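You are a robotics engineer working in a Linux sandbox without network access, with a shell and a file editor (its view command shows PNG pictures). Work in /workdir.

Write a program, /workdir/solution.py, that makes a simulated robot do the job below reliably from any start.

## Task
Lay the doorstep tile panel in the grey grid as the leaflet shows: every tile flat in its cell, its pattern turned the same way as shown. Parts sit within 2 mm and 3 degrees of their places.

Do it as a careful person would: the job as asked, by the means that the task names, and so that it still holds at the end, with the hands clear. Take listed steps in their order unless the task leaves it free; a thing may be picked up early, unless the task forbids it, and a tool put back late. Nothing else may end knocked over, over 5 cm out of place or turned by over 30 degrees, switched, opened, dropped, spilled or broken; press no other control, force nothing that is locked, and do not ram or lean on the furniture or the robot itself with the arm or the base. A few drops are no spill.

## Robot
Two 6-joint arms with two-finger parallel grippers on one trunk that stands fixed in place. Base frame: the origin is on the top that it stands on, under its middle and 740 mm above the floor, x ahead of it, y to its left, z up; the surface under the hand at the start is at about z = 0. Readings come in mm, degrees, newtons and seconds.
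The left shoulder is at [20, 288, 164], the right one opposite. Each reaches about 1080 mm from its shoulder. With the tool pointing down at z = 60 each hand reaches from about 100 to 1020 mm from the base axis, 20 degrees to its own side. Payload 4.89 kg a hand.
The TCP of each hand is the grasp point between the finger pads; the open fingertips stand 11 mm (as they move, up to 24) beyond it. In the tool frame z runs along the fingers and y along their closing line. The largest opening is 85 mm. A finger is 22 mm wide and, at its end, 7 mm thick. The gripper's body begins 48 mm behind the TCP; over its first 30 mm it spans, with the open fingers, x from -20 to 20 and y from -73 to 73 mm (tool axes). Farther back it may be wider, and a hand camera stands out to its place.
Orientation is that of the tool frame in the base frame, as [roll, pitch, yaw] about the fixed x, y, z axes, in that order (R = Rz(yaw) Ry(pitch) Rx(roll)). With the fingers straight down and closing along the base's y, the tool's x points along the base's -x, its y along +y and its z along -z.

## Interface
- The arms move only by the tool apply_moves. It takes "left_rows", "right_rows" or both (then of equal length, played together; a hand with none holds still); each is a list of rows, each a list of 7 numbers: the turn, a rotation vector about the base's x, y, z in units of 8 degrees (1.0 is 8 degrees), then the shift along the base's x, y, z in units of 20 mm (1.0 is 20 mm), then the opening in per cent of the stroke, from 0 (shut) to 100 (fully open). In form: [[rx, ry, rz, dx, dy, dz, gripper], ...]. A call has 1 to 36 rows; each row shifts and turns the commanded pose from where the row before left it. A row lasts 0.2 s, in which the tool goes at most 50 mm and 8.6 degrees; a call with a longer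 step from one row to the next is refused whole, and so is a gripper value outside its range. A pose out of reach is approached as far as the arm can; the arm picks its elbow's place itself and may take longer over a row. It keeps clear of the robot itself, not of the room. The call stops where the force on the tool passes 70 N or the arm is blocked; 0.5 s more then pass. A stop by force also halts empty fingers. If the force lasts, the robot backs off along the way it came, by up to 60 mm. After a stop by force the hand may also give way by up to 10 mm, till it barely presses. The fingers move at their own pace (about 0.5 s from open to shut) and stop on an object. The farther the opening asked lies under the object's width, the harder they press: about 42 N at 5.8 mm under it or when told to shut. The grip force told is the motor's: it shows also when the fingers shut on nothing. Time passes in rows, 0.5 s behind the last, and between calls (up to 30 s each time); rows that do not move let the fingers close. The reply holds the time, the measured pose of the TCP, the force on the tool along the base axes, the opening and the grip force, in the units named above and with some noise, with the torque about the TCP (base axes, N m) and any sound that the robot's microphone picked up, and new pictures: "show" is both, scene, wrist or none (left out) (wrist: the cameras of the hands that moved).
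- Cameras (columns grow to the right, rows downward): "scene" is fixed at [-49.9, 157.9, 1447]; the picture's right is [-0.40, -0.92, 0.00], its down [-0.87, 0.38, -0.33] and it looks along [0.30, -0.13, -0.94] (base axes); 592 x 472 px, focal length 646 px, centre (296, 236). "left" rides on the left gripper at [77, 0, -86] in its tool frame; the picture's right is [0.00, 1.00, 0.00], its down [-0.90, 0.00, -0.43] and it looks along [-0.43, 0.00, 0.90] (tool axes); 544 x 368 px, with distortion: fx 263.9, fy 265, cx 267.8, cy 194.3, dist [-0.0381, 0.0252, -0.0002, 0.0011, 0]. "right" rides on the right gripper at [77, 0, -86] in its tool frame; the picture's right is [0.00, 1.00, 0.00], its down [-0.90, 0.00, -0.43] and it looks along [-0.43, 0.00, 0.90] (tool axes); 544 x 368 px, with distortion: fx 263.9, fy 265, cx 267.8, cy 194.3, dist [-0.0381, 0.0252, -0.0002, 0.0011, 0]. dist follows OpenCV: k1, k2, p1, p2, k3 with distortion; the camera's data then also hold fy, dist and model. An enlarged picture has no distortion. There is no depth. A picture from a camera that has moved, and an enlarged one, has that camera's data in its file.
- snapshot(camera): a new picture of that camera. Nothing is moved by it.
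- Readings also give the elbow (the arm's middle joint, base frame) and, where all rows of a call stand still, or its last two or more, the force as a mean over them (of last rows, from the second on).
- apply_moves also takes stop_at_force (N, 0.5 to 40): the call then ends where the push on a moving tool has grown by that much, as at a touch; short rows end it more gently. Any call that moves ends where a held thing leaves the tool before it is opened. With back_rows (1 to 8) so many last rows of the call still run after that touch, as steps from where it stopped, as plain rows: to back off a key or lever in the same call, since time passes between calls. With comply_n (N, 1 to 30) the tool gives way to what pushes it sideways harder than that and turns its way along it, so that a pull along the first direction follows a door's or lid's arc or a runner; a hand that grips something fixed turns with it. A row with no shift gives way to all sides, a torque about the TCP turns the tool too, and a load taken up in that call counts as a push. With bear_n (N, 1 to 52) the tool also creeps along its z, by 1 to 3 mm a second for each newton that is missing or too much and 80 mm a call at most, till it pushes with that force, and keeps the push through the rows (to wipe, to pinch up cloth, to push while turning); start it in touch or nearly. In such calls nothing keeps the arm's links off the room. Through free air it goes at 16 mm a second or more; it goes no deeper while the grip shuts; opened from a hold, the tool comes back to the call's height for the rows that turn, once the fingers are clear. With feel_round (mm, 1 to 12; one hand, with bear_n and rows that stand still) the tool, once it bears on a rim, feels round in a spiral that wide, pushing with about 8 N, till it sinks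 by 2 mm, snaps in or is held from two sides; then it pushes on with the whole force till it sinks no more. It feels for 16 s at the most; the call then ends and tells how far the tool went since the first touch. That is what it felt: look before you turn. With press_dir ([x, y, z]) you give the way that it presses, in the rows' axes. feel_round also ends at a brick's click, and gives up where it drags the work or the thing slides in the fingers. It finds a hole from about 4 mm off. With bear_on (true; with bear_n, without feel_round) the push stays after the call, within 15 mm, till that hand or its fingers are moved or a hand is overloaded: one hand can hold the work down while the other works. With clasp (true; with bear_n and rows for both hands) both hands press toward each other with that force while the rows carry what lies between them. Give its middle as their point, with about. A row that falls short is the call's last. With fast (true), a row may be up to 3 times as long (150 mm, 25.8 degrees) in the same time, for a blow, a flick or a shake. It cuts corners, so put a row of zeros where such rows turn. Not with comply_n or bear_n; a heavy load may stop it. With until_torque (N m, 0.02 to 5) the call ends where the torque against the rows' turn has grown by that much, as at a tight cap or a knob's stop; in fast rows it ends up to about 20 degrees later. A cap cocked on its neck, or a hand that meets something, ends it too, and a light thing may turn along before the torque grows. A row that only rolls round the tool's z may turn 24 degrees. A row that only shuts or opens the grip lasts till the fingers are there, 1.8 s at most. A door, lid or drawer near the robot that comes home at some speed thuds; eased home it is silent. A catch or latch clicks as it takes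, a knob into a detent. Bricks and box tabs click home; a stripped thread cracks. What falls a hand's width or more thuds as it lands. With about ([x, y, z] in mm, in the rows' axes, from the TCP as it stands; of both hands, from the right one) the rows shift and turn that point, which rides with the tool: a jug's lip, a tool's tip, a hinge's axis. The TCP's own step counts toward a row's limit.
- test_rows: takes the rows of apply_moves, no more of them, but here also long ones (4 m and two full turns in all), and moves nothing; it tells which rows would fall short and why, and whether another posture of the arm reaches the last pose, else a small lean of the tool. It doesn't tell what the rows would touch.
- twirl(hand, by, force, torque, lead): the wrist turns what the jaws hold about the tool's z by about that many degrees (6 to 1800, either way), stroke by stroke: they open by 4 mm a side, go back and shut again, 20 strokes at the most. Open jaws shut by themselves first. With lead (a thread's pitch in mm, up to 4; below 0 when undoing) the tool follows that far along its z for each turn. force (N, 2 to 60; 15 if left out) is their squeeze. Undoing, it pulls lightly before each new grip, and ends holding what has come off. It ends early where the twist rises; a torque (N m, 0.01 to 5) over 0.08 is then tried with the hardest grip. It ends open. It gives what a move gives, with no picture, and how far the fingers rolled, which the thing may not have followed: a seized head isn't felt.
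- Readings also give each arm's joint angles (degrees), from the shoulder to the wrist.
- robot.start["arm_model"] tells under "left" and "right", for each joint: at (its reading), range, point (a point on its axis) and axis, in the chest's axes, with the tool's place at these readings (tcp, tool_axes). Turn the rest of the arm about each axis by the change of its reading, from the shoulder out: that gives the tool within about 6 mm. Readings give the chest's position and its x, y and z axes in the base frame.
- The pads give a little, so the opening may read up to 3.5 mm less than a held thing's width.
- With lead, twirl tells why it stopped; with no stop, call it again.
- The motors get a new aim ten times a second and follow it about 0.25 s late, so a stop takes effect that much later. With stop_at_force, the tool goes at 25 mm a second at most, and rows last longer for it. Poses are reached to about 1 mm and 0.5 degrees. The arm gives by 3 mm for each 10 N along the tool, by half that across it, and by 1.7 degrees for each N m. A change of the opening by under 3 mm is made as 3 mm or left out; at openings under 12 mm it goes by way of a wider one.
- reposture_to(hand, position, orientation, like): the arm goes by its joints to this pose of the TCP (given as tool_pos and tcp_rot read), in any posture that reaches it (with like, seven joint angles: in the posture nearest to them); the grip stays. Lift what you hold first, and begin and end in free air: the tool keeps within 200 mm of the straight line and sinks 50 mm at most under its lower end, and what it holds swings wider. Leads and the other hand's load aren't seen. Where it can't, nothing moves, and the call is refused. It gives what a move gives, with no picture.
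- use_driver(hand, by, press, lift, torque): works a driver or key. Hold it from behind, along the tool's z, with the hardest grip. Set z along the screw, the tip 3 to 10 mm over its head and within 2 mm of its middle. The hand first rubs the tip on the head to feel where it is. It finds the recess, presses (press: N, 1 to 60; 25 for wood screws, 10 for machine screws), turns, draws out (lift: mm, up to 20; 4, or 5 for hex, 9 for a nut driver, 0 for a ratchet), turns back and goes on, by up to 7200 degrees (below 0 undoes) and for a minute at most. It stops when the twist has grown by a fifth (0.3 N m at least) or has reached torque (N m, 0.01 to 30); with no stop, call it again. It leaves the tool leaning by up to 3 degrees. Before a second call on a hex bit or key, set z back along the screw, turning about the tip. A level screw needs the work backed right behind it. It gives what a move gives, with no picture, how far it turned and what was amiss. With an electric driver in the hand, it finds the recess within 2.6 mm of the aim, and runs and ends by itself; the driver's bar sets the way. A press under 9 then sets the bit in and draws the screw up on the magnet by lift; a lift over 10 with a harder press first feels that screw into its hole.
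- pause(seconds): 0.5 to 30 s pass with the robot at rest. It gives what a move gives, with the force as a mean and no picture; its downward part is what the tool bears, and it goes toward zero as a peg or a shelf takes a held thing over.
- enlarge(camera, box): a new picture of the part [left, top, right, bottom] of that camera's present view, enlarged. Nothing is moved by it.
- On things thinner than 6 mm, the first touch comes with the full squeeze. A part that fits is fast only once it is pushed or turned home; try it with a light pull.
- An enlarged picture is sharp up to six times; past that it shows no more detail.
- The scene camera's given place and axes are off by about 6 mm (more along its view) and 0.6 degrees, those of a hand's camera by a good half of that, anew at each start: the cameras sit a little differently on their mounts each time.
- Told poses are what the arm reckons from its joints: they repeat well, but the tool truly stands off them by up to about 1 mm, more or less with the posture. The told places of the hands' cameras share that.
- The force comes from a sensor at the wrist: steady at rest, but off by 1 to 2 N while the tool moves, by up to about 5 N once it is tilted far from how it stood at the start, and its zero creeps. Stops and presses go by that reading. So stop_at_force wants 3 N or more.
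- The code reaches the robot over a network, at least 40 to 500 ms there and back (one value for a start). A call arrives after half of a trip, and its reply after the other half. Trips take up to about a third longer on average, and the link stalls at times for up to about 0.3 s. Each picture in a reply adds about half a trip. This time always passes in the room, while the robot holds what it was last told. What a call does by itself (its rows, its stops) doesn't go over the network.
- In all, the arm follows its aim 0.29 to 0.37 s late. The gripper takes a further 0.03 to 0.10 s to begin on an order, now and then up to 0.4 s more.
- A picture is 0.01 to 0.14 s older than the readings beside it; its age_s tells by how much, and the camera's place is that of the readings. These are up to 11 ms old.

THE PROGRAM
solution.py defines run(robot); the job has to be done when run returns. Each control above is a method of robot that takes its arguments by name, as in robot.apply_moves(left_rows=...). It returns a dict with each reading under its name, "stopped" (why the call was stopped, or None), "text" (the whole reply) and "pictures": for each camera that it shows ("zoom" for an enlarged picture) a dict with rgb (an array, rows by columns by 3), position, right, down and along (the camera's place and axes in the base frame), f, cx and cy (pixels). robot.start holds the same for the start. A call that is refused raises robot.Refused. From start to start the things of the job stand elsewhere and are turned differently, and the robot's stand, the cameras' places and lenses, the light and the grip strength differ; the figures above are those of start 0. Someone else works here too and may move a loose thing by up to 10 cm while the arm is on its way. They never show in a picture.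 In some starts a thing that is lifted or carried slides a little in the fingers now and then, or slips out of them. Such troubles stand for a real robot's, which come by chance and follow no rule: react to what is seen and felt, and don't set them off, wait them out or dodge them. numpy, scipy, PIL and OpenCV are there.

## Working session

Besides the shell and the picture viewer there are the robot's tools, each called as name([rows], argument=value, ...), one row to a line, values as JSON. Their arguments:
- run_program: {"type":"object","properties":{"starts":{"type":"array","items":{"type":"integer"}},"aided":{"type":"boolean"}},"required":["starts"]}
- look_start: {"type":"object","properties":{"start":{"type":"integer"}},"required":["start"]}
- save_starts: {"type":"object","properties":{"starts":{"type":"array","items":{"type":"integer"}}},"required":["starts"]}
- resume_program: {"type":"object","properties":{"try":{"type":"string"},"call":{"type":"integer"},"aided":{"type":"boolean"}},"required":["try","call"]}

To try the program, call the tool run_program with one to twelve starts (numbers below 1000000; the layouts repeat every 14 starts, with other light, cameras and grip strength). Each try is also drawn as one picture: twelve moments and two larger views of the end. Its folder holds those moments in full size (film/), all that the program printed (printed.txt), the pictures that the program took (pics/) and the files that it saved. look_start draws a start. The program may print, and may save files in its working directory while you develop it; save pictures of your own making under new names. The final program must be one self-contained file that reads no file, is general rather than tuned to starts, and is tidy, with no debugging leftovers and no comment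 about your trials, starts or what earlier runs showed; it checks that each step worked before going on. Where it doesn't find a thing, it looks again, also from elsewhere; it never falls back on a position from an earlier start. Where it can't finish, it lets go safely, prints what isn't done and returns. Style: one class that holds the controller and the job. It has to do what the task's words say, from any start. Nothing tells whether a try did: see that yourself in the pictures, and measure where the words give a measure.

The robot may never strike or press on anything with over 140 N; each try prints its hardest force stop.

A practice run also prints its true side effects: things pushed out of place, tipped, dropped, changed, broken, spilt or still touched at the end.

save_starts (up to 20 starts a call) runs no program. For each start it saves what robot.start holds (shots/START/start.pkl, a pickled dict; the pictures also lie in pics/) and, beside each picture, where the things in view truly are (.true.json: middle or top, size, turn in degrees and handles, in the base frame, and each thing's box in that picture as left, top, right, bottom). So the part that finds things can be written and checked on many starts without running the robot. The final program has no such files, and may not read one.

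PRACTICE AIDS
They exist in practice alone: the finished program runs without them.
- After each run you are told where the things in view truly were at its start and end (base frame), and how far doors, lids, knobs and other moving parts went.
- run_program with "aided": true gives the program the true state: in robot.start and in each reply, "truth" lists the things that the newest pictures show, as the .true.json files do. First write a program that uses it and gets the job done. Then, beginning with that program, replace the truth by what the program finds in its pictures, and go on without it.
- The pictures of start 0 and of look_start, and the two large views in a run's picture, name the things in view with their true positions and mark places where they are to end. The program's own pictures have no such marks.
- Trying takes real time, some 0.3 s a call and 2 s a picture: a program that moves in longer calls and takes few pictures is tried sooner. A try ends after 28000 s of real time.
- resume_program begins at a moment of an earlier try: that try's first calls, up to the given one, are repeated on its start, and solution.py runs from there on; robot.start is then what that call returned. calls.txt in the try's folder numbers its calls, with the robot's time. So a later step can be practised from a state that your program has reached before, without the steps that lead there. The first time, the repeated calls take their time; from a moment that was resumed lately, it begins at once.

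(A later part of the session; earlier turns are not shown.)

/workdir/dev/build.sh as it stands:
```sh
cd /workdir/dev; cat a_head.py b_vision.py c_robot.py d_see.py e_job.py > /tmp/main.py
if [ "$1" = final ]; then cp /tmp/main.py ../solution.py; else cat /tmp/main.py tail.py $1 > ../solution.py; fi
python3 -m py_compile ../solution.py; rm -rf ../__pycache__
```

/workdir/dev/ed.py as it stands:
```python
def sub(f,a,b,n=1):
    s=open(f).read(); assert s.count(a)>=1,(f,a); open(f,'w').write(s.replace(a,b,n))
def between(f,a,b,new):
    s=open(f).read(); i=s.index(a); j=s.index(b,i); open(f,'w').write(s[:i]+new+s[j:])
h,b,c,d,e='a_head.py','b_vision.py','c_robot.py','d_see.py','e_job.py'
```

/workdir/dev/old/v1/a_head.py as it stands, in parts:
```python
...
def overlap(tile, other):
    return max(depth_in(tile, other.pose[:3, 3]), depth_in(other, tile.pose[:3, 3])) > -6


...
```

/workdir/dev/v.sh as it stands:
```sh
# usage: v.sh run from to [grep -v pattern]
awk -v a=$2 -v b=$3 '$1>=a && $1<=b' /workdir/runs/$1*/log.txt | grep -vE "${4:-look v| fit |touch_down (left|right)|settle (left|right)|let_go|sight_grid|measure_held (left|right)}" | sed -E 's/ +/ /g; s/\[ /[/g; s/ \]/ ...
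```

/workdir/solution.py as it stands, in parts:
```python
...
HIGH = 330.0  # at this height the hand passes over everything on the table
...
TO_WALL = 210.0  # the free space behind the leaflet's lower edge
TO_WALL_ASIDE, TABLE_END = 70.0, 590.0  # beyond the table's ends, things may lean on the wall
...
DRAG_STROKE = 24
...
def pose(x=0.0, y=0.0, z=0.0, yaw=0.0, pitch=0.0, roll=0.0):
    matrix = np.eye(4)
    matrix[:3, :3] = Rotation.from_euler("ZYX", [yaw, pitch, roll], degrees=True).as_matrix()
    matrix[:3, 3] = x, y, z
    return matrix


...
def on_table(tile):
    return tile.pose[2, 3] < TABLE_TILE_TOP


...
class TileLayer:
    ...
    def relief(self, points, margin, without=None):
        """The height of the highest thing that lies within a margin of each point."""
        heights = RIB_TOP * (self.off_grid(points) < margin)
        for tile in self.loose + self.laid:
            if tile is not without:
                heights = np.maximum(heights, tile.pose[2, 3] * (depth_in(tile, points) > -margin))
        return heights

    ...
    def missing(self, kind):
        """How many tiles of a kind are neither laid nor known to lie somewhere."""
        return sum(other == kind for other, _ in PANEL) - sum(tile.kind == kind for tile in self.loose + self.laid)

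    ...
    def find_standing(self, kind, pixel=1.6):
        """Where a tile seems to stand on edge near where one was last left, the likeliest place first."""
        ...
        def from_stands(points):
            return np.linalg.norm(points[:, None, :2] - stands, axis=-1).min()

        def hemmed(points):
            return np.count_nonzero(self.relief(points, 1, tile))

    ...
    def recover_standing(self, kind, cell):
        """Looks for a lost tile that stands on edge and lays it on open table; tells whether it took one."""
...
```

run_program(starts=[34,37,41,45,30,47], aided=true)

```text
start 34: the program ran to its end; ended at 1008 s after 651 calls; force stops 0; side effects: none; picture: runs/033_start34/film.png
truly, at the start (base frame, mm): flower tile middle [232.0, -285.0, 6.0], turned 13.0 degrees; black triangle tile middle [503.0, -10.0, 6.0], turned 129.0 degrees; black triangle tile middle [355.0, 56.0, 6.0], turned -68.0 degrees; black triangle tile middle [159.0, -219.0, 6.0], turned 10.0 degrees; black triangle tile middle [407.0, -384.0, 6.0], turned -47.0 degrees; red oblong tile middle [346.0, 323.0, 6.0], turned -111.0 degrees; green oblong tile middle [314.0, -474.0, 6.0], turned -12.0 degrees; red oblong tile middle [512.0, -405.0, 6.0], turned -136.0 degrees; green oblong tile middle [114.0, -108.0, 6.0], turned -158.0 degrees; blue fan tile middle [128.0, 229.0, 6.0], turned 96.0 degrees; blue fan tile middle [484.0, 155.0, 6.0], turned 93.0 degrees; blue fan tile middle [475.0, -151.0, 6.0], turned 122.0 degrees; sawtooth border tile middle [174.0, -531.0, 6.0], turned 17.0 degrees; sawtooth border tile middle [356.0, 179.0, 6.0], turned 167.0 degrees; leaflet middle [648.0, -116.0, 133.0], turned -88.0 degrees
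truly, at the end (base frame, mm): flower tile middle [232.0, -285.0, 6.0], turned 13.0 degrees; black triangle tile middle [297.0, -133.0, 12.0], turned 180.0 degrees; black triangle tile middle [343.0, -133.0, 12.0], turned -90.0 degrees; black triangle tile middle [297.0, -87.0, 12.0], turned 90.0 degrees; black triangle tile middle [343.0, -88.0, 12.0], turned 0.0 degrees; red oblong tile middle [346.0, 323.0, 6.0], turned -111.0 degrees; green oblong tile middle [314.0, -474.0, 6.0], turned -12.0 degrees; red oblong tile middle [512.0, -405.0, 6.0], turned -136.0 degrees; green oblong tile middle [114.0, -108.0, 6.0], turned -158.0 degrees; blue fan tile middle [128.0, 229.0, 6.0], turned 96.0 degrees; blue fan tile middle [475.0, -151.0, 6.0], turned 122.0 degrees; sawtooth border tile middle [320.0, -12.0, 12.0], turned 90.0 degrees; sawtooth border tile middle [320.0, -208.0, 12.0], turned -90.0 degrees; leaflet middle [648.0, -116.0, 133.0], turned -88.0 degrees
Lost hold of a tile (triangle).
Lost hold of a tile (triangle).
Lost hold of a tile (sawtooth).

start 37: the program ran to its end; ended at 2116 s after 1156 calls; force stops 0; side effects: none; picture: runs/033_start37/film.png
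truly, at the start (base frame, mm): flower tile middle [414.0, -208.0, 6.0], turned -43.0 degrees; black triangle tile middle [206.0, 225.0, 6.0], turned -165.0 degrees; black triangle tile middle [117.0, 51.0, 6.0], turned 125.0 degrees; black triangle tile middle [139.0, -87.0, 6.0], turned 73.0 degrees; red oblong tile middle [65.0, 294.0, 6.0], turned -60.0 degrees; green oblong tile middle [-6.0, -245.0, 6.0], turned -86.0 degrees; green oblong tile middle [348.0, 338.0, 6.0], turned 180.0 degrees; blue fan tile middle [396.0, 200.0, 6.0], turned -118.0 degrees; blue fan tile middle [552.0, 292.0, 6.0], turned 12.0 degrees; blue fan tile middle [426.0, 19.0, 6.0], turned -80.0 degrees; sawtooth border tile middle [383.0, -383.0, 6.0], turned -13.0 degrees; sawtooth border tile middle [315.0, 487.0, 6.0], turned 13.0 degrees; leaflet middle [588.0, 13.0, 133.0], turned -91.0 degrees
truly, at the end (base frame, mm): flower tile middle [414.0, -208.0, 6.0], turned -43.0 degrees; black triangle tile middle [293.0, 63.0, 12.0], turned -1.0 degrees; black triangle tile middle [293.0, 18.0, 12.0], turned -90.0 degrees; black triangle tile middle [247.0, 17.0, 12.0], turned 180.0 degrees; black triangle tile middle [247.0, 63.0, 12.0], turned 89.0 degrees; red oblong tile middle [65.0, 294.0, 6.0], turned -60.0 degrees; green oblong tile middle [-6.0, -245.0, 6.0], turned -86.0 degrees; green oblong tile middle [348.0, 338.0, 6.0], turned 180.0 degrees; blue fan tile middle [396.0, 200.0, 6.0], turned -118.0 degrees; blue fan tile middle [426.0, 19.0, 6.0], turned -80.0 degrees; sawtooth border tile middle [270.0, -58.0, 12.0], turned -90.0 degrees; sawtooth border tile middle [282.0, -84.0, 17.0], turned 84.0 degrees; leaflet middle [588.0, 13.0, 133.0], turned -91.0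 degrees
Lost hold of a tile (triangle).
Lost hold of a tile (triangle).
Lost hold of a tile (triangle).
Lost hold of a tile (triangle).
Lost hold of a tile (sawtooth).
Lost hold of a tile (sawtooth).
Lost hold of a tile (sawtooth).
Not laid: sawtooth

start 41: the program ran to its end; ended at 1195 s after 736 calls; force stops 0; side effects: none; picture: runs/033_start41/film.png
truly, at the start (base frame, mm): flower tile middle [479.0, -54.0, 6.0], turned 160.0 degrees; black triangle tile middle [45.0, 144.0, 6.0], turned -160.0 degrees; black triangle tile middle [114.0, 12.0, 6.0], turned -30.0 degrees; red oblong tile middle [291.0, 312.0, 6.0], turned -6.0 degrees; green oblong tile middle [577.0, -269.0, 6.0], turned 80.0 degrees; red oblong tile middle [318.0, -285.0, 6.0], turned -179.0 degrees; green oblong tile middle [128.0, 100.0, 6.0], turned -134.0 degrees; blue fan tile middle [253.0, 563.0, 6.0], turned -74.0 degrees; blue fan tile middle [546.0, 395.0, 6.0], turned -115.0 degrees; blue fan tile middle [338.0, 488.0, 6.0], turned -148.0 degrees; sawtooth border tile middle [198.0, -356.0, 6.0], turned 160.0 degrees; sawtooth border tile middle [256.0, 410.0, 6.0], turned -107.0 degrees; leaflet middle [634.0, 55.0, 133.0], turned -90.0 degrees
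truly, at the end (base frame, mm): flower tile middle [479.0, -54.0, 6.0], turned 160.0 degrees; black triangle tile middle [342.0, 67.0, 12.0], turned -90.0 degrees; black triangle tile middle [343.0, 112.0, 12.0], turned 0.0 degrees; black triangle tile middle [297.0, 67.0, 12.0], turned -179.0 degrees; black triangle tile middle [297.0, 112.0, 12.0], turned 90.0 degrees; red oblong tile middle [214.0, 329.0, 6.0], turned -5.0 degrees; green oblong tile middle [577.0, -269.0, 6.0], turned 80.0 degrees; green oblong tile middle [128.0, 100.0, 6.0], turned -134.0 degrees; blue fan tile middle [253.0, 563.0, 6.0], turned -74.0 degrees; blue fan tile middle [546.0, 395.0, 6.0], turned -115.0 degrees; blue fan tile middle [338.0, 488.0, 6.0], turned -148.0 degrees; sawtooth border tile middle [320.0, 188.0, 12.0], turned 90.0 degrees; sawtooth border tile middle [320.0, -8.0, 12.0], turned -90.0 degrees; leaflet middle [634.0, 55.0, 133.0], turned -90.0 degrees
Lost hold of a tile (triangle).
Lost hold of a tile (triangle).
Lost hold of a tile (sawtooth).

start 45: the program ran to its end; ended at 1209 s after 825 calls; force stops 0; side effects: none; picture: runs/033_start45/film.png
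truly, at the start (base frame, mm): flower tile middle [405.0, -247.0, 6.0], turned 55.0 degrees; black triangle tile middle [8.0, 240.0, 6.0], turned -54.0 degrees; black triangle tile middle [117.0, 74.0, 6.0], turned -107.0 degrees; black triangle tile middle [187.0, -173.0, 6.0], turned -156.0 degrees; black triangle tile middle [21.0, -169.0, 6.0], turned -46.0 degrees; red oblong tile middle [-15.0, 122.0, 6.0], turned -63.0 degrees; green oblong tile middle [289.0, -188.0, 6.0], turned -26.0 degrees; red oblong tile middle [389.0, -371.0, 6.0], turned 18.0 degrees; blue fan tile middle [408.0, -24.0, 6.0], turned -79.0 degrees; blue fan tile middle [415.0, 135.0, 6.0], turned 138.0 degrees; blue fan tile middle [200.0, -349.0, 6.0], turned -36.0 degrees; blue fan tile middle [461.0, 384.0, 6.0], turned 57.0 degrees; sawtooth border tile middle [142.0, -282.0, 6.0], turned 83.0 degrees; sawtooth border tile middle [369.0, 341.0, 6.0], turned -2.0 degrees; leaflet middle [570.0, 28.0, 133.0], turned -91.0 degrees
truly, at the end (base frame, mm): flower tile middle [405.0, -247.0, 6.0], turned 55.0 degrees; black triangle tile middle [247.0, 63.0, 12.0], turned 90.0 degrees; black triangle tile middle [293.0, 62.0, 12.0], turned 0.0 degrees; black triangle tile middle [247.0, 17.0, 12.0], turned -180.0 degrees; black triangle tile middle [293.0, 17.0, 12.0], turned -90.0 degrees; red oblong tile middle [-15.0, 122.0, 6.0], turned -63.0 degrees; green oblong tile middle [289.0, -188.0, 6.0], turned -26.0 degrees; red oblong tile middle [389.0, -371.0, 6.0], turned 18.0 degrees; green oblong tile middle [194.0, 436.0, 6.0], turned 76.0 degrees; blue fan tile middle [408.0, -24.0, 6.0], turned -79.0 degrees; blue fan tile middle [415.0, 135.0, 6.0], turned 138.0 degrees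; sawtooth border tile middle [270.0, 138.0, 12.0], turned 90.0 degrees; sawtooth border tile middle [270.0, -59.0, 12.0], turned -90.0 degrees; leaflet middle [570.0, 28.0, 133.0], turned -91.0 degrees
Lost hold of a tile (triangle).
Lost hold of a tile (triangle).
Lost hold of a tile (triangle).
Lost hold of a tile (triangle).
Lost hold of a tile (sawtooth).

start 30: the program ran to its end; ended at 982 s after 640 calls; force stops 0; side effects: none; picture: runs/033_start30/film.png
truly, at the start (base frame, mm): flower tile middle [201.0, -390.0, 6.0], turned -58.0 degrees; black triangle tile middle [153.0, -41.0, 6.0], turned -76.0 degrees; black triangle tile middle [167.0, 57.0, 6.0], turned -127.0 degrees; black triangle tile middle [422.0, -274.0, 6.0], turned 174.0 degrees; black triangle tile middle [236.0, -293.0, 6.0], turned -94.0 degrees; red oblong tile middle [326.0, 78.0, 6.0], turned 14.0 degrees; green oblong tile middle [93.0, -142.0, 6.0], turned 26.0 degrees; red oblong tile middle [510.0, -446.0, 6.0], turned -171.0 degrees; green oblong tile middle [255.0, 354.0, 6.0], turned -158.0 degrees; blue fan tile middle [467.0, -87.0, 6.0], turned 64.0 degrees; blue fan tile middle [581.0, 185.0, 6.0], turned 165.0 degrees; blue fan tile middle [480.0, -165.0, 6.0], turned 52.0 degrees; sawtooth border tile middle [330.0, -500.0, 6.0], turned 84.0 degrees; sawtooth border tile middle [243.0, 186.0, 6.0], turned -121.0 degrees; leaflet middle [636.0, -84.0, 133.0], turned -90.0 degrees
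truly, at the end (base frame, mm): flower tile middle [201.0, -390.0, 6.0], turned -58.0 degrees; black triangle tile middle [343.0, -87.0, 12.0], turned 0.0 degrees; black triangle tile middle [297.0, -133.0, 12.0], turned 180.0 degrees; black triangle tile middle [342.0, -133.0, 12.0], turned -90.0 degrees; black triangle tile middle [297.0, -88.0, 12.0], turned 90.0 degrees; red oblong tile middle [326.0, 78.0, 6.0], turned 14.0 degrees; green oblong tile middle [93.0, -142.0, 6.0], turned 26.0 degrees; red oblong tile middle [510.0, -446.0, 6.0], turned -171.0 degrees; green oblong tile middle [255.0, 354.0, 6.0], turned -158.0 degrees; blue fan tile middle [467.0, -87.0, 6.0], turned 64.0 degrees; blue fan tile middle [581.0, 185.0, 6.0], turned 165.0 degrees; blue fan tile middle [480.0, -165.0, 6.0], turned 52.0 degrees; sawtooth border tile middle [320.0, -208.0, 12.0], turned -90.0 degrees; sawtooth border tile middle [320.0, -12.0, 12.0], turned 90.0 degrees; leaflet middle [636.0, -84.0, 133.0], turned -90.0 degrees
Lost hold of a tile (triangle).
Lost hold of a tile (triangle).
Lost hold of a tile (sawtooth).

start 47: the program ran to its end; ended at 2092 s after 1194 calls; force stops 0; side effects: none; picture: runs/033_start47/film.png
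truly, at the start (base frame, mm): flower tile middle [328.0, -203.0, 6.0], turned -3.0 degrees; black triangle tile middle [324.0, 248.0, 6.0], turned -132.0 degrees; black triangle tile middle [457.0, 288.0, 6.0], turned 40.0 degrees; black triangle tile middle [238.0, -245.0, 6.0], turned 71.0 degrees; black triangle tile middle [315.0, -109.0, 6.0], turned -146.0 degrees; green oblong tile middle [464.0, -56.0, 6.0], turned 39.0 degrees; red oblong tile middle [108.0, 91.0, 6.0], turned -13.0 degrees; green oblong tile middle [479.0, 54.0, 6.0], turned -31.0 degrees; blue fan tile middle [71.0, 187.0, 6.0], turned 80.0 degrees; blue fan tile middle [390.0, 294.0, 6.0], turned 83.0 degrees; blue fan tile middle [405.0, -165.0, 6.0], turned -146.0 degrees; blue fan tile middle [395.0, 218.0, 6.0], turned 161.0 degrees; sawtooth border tile middle [333.0, -355.0, 6.0], turned 94.0 degrees; sawtooth border tile middle [288.0, 362.0, 6.0], turned 78.0 degrees; leaflet middle [643.0, 23.0, 133.0], turned -89.0 degrees
truly, at the end (base frame, mm): 
Lost hold of a tile (triangle).
Lost hold of a tile (triangle).
Lost hold of a tile (sawtooth).
Not laid: sawtooth
```

```bash
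cd /workdir/dev; cp ?_*.py keep/c/; for s in 34 37 41 45 30 47; do echo "== $s"; grep -E "RESULT drop|STOP|= recover|= find_standing|= take_standing|= lay False" ../runs/033_start$s/log.txt | sed -E 's/ +/ /g; s/\[ /[/g; s/(\.[0-9])[0-9]/\1/g; s/(kind|pose)=//g; s/ 0\. 0\. //g; s/\. / /g' | grep -v "left the tool" | cut -c1-135; done; python3 s.py 033_start34 033_start37 033_start41 033_start45 033_start30 033_start47 | cut -c1-260
```

```text
== 34
 111 169.3 RESULT drop triangle [(90, [430.0, -66.0, 18.0])]
 211 304.5 = find_standing [[431.2 -56.5 12 94.3]] (22s)
 216 318.9 = take_standing right (9s)
 228 342.3 = recover_standing True (49s)
 252 380.8 RESULT drop triangle [(90, [392.0, 34.0, 18.0])]
 313 472.0 = find_standing [[386.0 30.8 12 -154.2], [368.4 134.8 23 -59.9], [547.6 90.0 18 -8.4]] (26s)
 318 486.8 = take_standing left (9s)
 330 510.0 = recover_standing True (51s)
 484 736.5 RESULT drop sawtooth [(19, [328.0, 14.0, 17.0])]
== 37
 108 171.7 RESULT drop triangle [(19, [387.0, -46.0, 11.0])]
 150 239.1 RESULT drop triangle [(90, [154.0, 109.0, 18.0])]
 210 345.8 = find_standing [[155.9 101.2 12 -77.0], [59.9 -5.9 12 171.4], [55.1 26.0 12 -162.8], [39.1 46.8 12 -128.5]] (22s)
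 215 359.8 = take_standing left (10s)
 227 389.2 = recover_standing True (55s)
 646 1093.1 RESULT drop sawtooth [(0, [270.0, -58.0, 12.0]), (40, [280.0, -84.0, 17.0])]
 692 1184.4 = find_standing [[176.3 13.1 12 89.8], [320.3 -84.5 12 176.7], [293.1 -81.3 12 173.7]] (28s)
 700 1210.9 = take_standing None (15s)
 708 1229.9 = take_standing None (12s)
 714 1241.8 = take_standing None (7s)
 714 1241.8 = recover_standing False (61s)
 773 1366.6 = lay False (346s)
 892 1591.7 = find_standing [[176.3 6.7 12 -90.3], [283.5 -74.9 12 176.7]] (23s)
 900 1617.5 = take_standing None (11s)
 908 1636.5 = take_standing None (10s)
 908 1636.5 = recover_standing False (44s)
 967 1757.0 = lay False (267s)
1041 1886.9 = find_standing [[283.5 -73.3 12 176.7], [361.9 19.5 12 -90.3]] (27s)
1047 1905.0 = take_standing None (9s)
1055 1926.2 = take_standing None (10s)
1055 1926.2 = recover_standing False (47s)
1108 2039.1 = lay False (179s)
== 41
 158 263.4 RESULT drop triangle [(90, [429.0, 51.0, 18.0])]
 263 405.9 = find_standing [[427.1 44.1 12 -102.7]] (27s)
 268 420.2 = take_standing left (9s)
 280 443.7 = recover_standing True (54s)
 301 476.3 RESULT drop triangle [(90, [434.0, 49.0, 1.0])]
 388 594.7 = find_standing [[434.2 49.2 12 -68.4], [415 97.2 23 -85.6]] (25s)
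 393 608.6 = take_standing left (9s)
 405 632.4 = recover_standing True (52s)
 575 914.1 RESULT drop sawtooth [(16, [317.0, -36.0, 16.0])]
== 45
 110 165.7 RESULT drop triangle [(90, [359.0, -98.0, 18.0])]
 166 242.2 = find_standing [[350.4 -98.4 12 -179.9]] (26s)
 171 255.7 = take_standing right (7s)
 183 278.1 = recover_standing True (47s)
 266 393.2 RESULT drop triangle [(90, [356.0, -103.0, 18.0])]
 349 492.6 = find_standing [[346.7 -102.8 12 -179.9]] (25s)
 354 506.2 = take_standing right (9s)
 366 528.6 = recover_standing True (50s)
 650 912.4 RESULT drop sawtooth [(15, [255.0, -86.0, 16.0])]
== 30
 127 195.0 RESULT drop triangle [(90, [434.0, -29.0, 18.0])]
 184 270.3 = find_standing [[432.4 -35.5 12 -94.2]] (23s)
 189 284.6 = take_standing right (8s)
 201 306.3 = recover_standing True (46s)
 225 343.7 RESULT drop triangle [(90, [213.0, -74.0, 18.0])]
 287 435.0 = find_standing [[215.4 -64.7 12 77.1], [393.0 -34.3 23 25.7], [42.6 -29.5 18 94.3], [41.0 32.8 12 102.8]] (23s)
 292 450.1 = take_standing right (10s)
 304 471.7 = recover_standing True (48s)
 498 764.2 RESULT drop sawtooth [(0, [324.0, -231.0, 17.0])]
== 47
 147 246.5 RESULT drop triangle [(90, [203.0, 126.0, 18.0])]
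 222 346.5 = find_standing [[206.7 118.0 12 -77.0], [38.7 34.8 12 102.8], [93.1 185.2 23 25.7], [393.9 38.0 12 -51.3]] (29s)
 227 360.1 = take_standing left (9s)
 240 391.0 = recover_standing True (65s)
 263 429.2 RESULT drop triangle [(90, [435.0, 18.0, 1.0])]
 347 534.4 = find_standing [[435.5 18.1 12 -68.4], [417.9 -146.6 18 8.5]] (30s)
 352 548.6 = take_standing left (9s)
 364 571.9 = recover_standing True (58s)
 573 909.4 RESULT drop sawtooth []
 619 988.8 = find_standing [[314.7 159.2 12 179.7], [45.9 -55.1 18 89.8], [293.9 -67.9 18 179.7], [45.9 -27.9 23 89.8]] (25s)
 625 1006.7 = take_standing None (9s)
 625 1006.7 = take_standing None (0s)
 633 1023.6 = take_standing None (9s)
 633 1023.6 = recover_standing False (43s)
 787 1301.8 = find_standing [[220.7 39.8 23 89.8], [220.7 14.2 23 -90.3], [406.3 -16.1 18 89.8], [233.5 -19.3 12 -90.3]] (28s)
 795 1328.0 = take_standing None (14s)
 801 1338.7 = take_standing None (6s)
 809 1356.7 = take_standing None (9s)
 809 1356.7 = recover_standing False (56s)
 866 1483.2 = lay False (202s)
 944 1611.1 = find_standing [[222.3 39.8 23 -90.3]] (24s)
 952 1637.0 = take_standing None (11s)
 952 1637.0 = recover_standing False (36s)
1006 1754.6 = lay False (169s)
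1073 1862.0 = find_standing [[227.1 12.6 12 89.8], [223.9 73.4 23 92.8], [196.7 49.4 12 -87.3], [305.5 -75.3 23 -0.4]] (22s)
1081 1887.7 = take_standing None (13s)
1087 1898.8 = take_standing None (6s)
1093 1909.9 = take_standing None (6s)
1093 1909.9 = recover_standing False (46s)
1146 2021.5 = lay False (176s)
033_start34 tri@94:pvvp0v4svpv4svpr saw@469:pvvpspr check@607 m
033_start37 tri@93:pvpspv4svpIspr tri@290:psp!Ivpr tri@404:psp!IvvvgRpspr saw@517:p!Ivpr saw@570:p!Ivp0pspv4!!v11 FAIL check@773 saw@801:v4gRgRgRgRv4!v11 FAIL check@967 saw@995:v15 FAIL check@1108 m
033_start41 tri@139:pvvp0v4svpv4svpr tri@487:gpspr saw@543:pspvpspr check@692 m
033_start45 tri@95:pv4svpr tri@228:pspvp0v4svp!Ivp0vp0gRgRpspr tri@534:psp!IrBvpspr saw@634:pvpspr saw@717:ggpspr check@791
033_start30 tri@102:p0vpv4svpv4svpr tri@431:pspr^ saw@483:pvpspr check@596 m
033_start47 tri@96:p0vpspv4svpv4svpr tri@497:gpspr saw@558:pv15pspr saw@737:v15 FAIL check@866 saw@894:v15 FAIL check@1006 saw@1034:v15 FAIL check@1146 m
```

```bash
cd /workdir/dev; sed -n '/def free_shifts/,/def plan_drags/p;/def recover_standing/,/laying/p;/def lay(/,/def mend/p' e_job.py; sed -n '/def clearance/,/motion/p' c_robot.py
```

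```text
    def free_shifts(self, tile):
        """The shifts along which a tile can slide to open table, the shortest first."""
        rim, shifts = place(tile.pose, SHAPES[tile.kind].points), []
        stands = np.array([self.base[hand][:2] for hand in SIDE] + [(0, 0)])

        def from_stands(points):
            return np.linalg.norm(points[:, None, :2] - stands, axis=-1).min()

        def hemmed(points):
            return np.count_nonzero(self.relief(points, 1, tile))

        leaning = 0 if on_table(tile) else hemmed(rim)
        for heading in range(0, 360, 15):
            for length in range(8, 200, 8):
                shift = pose(yaw=heading)[:3, 0] * length
                if hemmed(rim + shift) > leaning * (length < DRAG_STROKE) \
                        or from_stands(rim + shift) < min(from_stands(rim), 90):
                    break
                if length % DRAG_STROKE == 0 and not self.relief(rim + shift, 5, tile).any():
                    shifts.append(shift)
        return sorted(shifts, key=np.linalg.norm)

    def plan_drags(self, tile, cell):
    def recover_standing(self, kind, cell):
        """Looks for a lost tile that stands on edge and lays it on open table; tells whether it took one."""
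        def step_behind(frame):
            return sum(self.relief(place(frame, (0, 20, 0)), margin) for margin in range(0, 100, 5))

        for frame in self.find_standing(kind)[:3] if kind in self.left_at else []:
            frame = max(same_looks(frame, 180), key=step_behind)  # its back is to the step that tipped it
            if hand := self.take_standing(kind, frame):
                if (frame := self.stage(hand, cell, 25)) is not None:
                    self.push_over(hand, frame)
                return True
        return False

    # ------------------------------------------------------------- laying
    def lay(self, kind, cell):
        """Gets a tile of that kind into a cell; tells whether it was found to lie right there."""
        tried, self.shunned, searched_in_vain = [], [], False
        for _ in range(ATTEMPTS):
            if not searched_in_vain:
                self.search_nearby([kind])
                if self.missing(kind) > 0 and self.recover_standing(kind, cell):
                    continue
                self.search_everywhere([kind])
                searched_in_vain = self.missing(kind) > 0
            tile, plan = self.choose(kind, cell, tried)
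            if tile is None or len(self.shunned) == 3:
                break
            tried.append((plan and plan.way, tile.pose))
            if len(tried) == 1 and alike(tile, tile_at(kind, self.site @ cell), 8, 15):
                self.forget(tile)
                if self.mend(min(self.grid, key=self.parked), kind, cell):
                    return True
            elif plan is None:
                self.drag(tile, cell)
            elif plan := self.pick(tile, cell, plan):
                hand = plan.hand
                if not (plan.direct and self.insert(hand, cell)) and self.holding(hand):
                    if plan.direct:
                        self.shunned.append(plan.way)
                    self.stage(hand, cell)
                elif distance(self.let_go(hand), self.site @ cell) < 30 and self.bed_in(hand, kind, cell):
                    return True
        return False

    def mend(self, hand, kind, cell):
    def clearance(self, hand, poses, opening, other_tool=None):
        """For each pose, the room to spare beyond the safety margins (below 0: unsafe)."""
        arm = self.posture(hand, poses, opening)
        end = np.concatenate([arm.wrist, arm.hand], 1)
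        moving = np.concatenate([arm.links, arm.hand], 1)
        other = OTHER[hand]
        other_arm = self.arm_balls(other, self.tool(other) if other_tool is None else other_tool)
        gaps = [ball_gaps(end, self.pedestal(hand)) - 21, ball_gaps(end, arm.shoulder) - 16,
                ball_gaps(end, arm.upper) - 42, ball_gaps(arm.hand, arm.forearm) - 24,
                ball_gaps(moving, other_arm) - 42]
        if self.held[hand] is not None:
            load = carried(np.asarray(poses).reshape(-1, 4, 4), self.held[hand].balls)
            gaps.append(ball_gaps(load, self.pedestal(hand)))
            moving = np.concatenate([moving, load], 1)
        gaps += [ball_gaps(moving, POST_BALLS) - 8, ball_gaps(arm.links, POST_BALLS) - 30]
        gaps += [box_gaps(moving, box, half) - 8 for box, half in self.boxes()]
        if self.leaflet is not None:
            x, y, z, radius = np.moveaxis(moving, -1, 0)
            depth = np.where((abs(y) + radius > TABLE_END) & (z < 450), TO_WALL_ASIDE, TO_WALL)
            gaps.append((self.leaflet[0, 3] + depth - x - radius).min(1))
        over_table = (end[..., 2] - end[..., 3])[:, 10:].min(1) - 14
        return np.min([*gaps, arm.slack, np.where(over_table > 0, np.inf, over_table)], 0)

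    # ------------------------------------------------------------- motion
```

```bash
cd /workdir/dev; python3 - <<'E'
exec(open('ed.py').read())
sub(e,"""        for frame in self.find_standing(kind)[:3] if kind in self.left_at else []:
""","""        for frame in self.find_standing(kind)[:3]:
""")
sub(e,"if self.missing(kind) > 0 and self.recover_standing(kind, cell):","if self.missing(kind) > 0 and kind in self.left_at and self.recover_standing(kind, cell):")
between(e,"        def hemmed(points):","                if length % DRAG_STROKE","""        def overlap(points):
            return np.count_nonzero(self.relief(points, 1, tile))

        propped = 0 if on_table(tile) else overlap(rim)  # the first stroke takes it off its prop
        for heading in range(0, 360, 15):
            for length in range(8, 200, 8):
                shift = pose(yaw=heading)[:3, 0] * length
                if overlap(rim + shift) > (propped if length < DRAG_STROKE else 0) \\
                        or from_stands(rim + shift) < min(from_stands(rim), 90):
                    break
""")
sub(c,"""            depth = np.where((abs(y) + radius > TABLE_END) & (z < 450), TO_WALL_ASIDE, TO_WALL)
""","""            depth = np.where((abs(y) + radius > TABLE_END) & (z < HIGH + 120), TO_WALL_ASIDE, TO_WALL)
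""")
E
sh build.sh final; cp ?_*.py keep/c/; cp ../solution.py keep/final_c.py; python3 /tmp/unused.py; awk 'length>115' ../solution.py; wc -l ../solution.py; grep -nE "print\(|open\(|truth|pickle" ../solution.py; python3 -m pyflakes ../solution.py 2>&1 | head
```

```text
unused ['__init__']
best_fit {'self'}
grasp_pose {'self'}
press_pose {'self'}
fields never read set()
1736 ../solution.py
1367:            print(f"Lost hold of a tile ({kind}).")
1705:            print("The grid could not be found and measured.")
1730:                print("Had to break off:", trouble)
1732:            print("Not laid:", ", ".join(kind for kind, _ in self.open_cells()))
python3.13: No module named pyflakes
```

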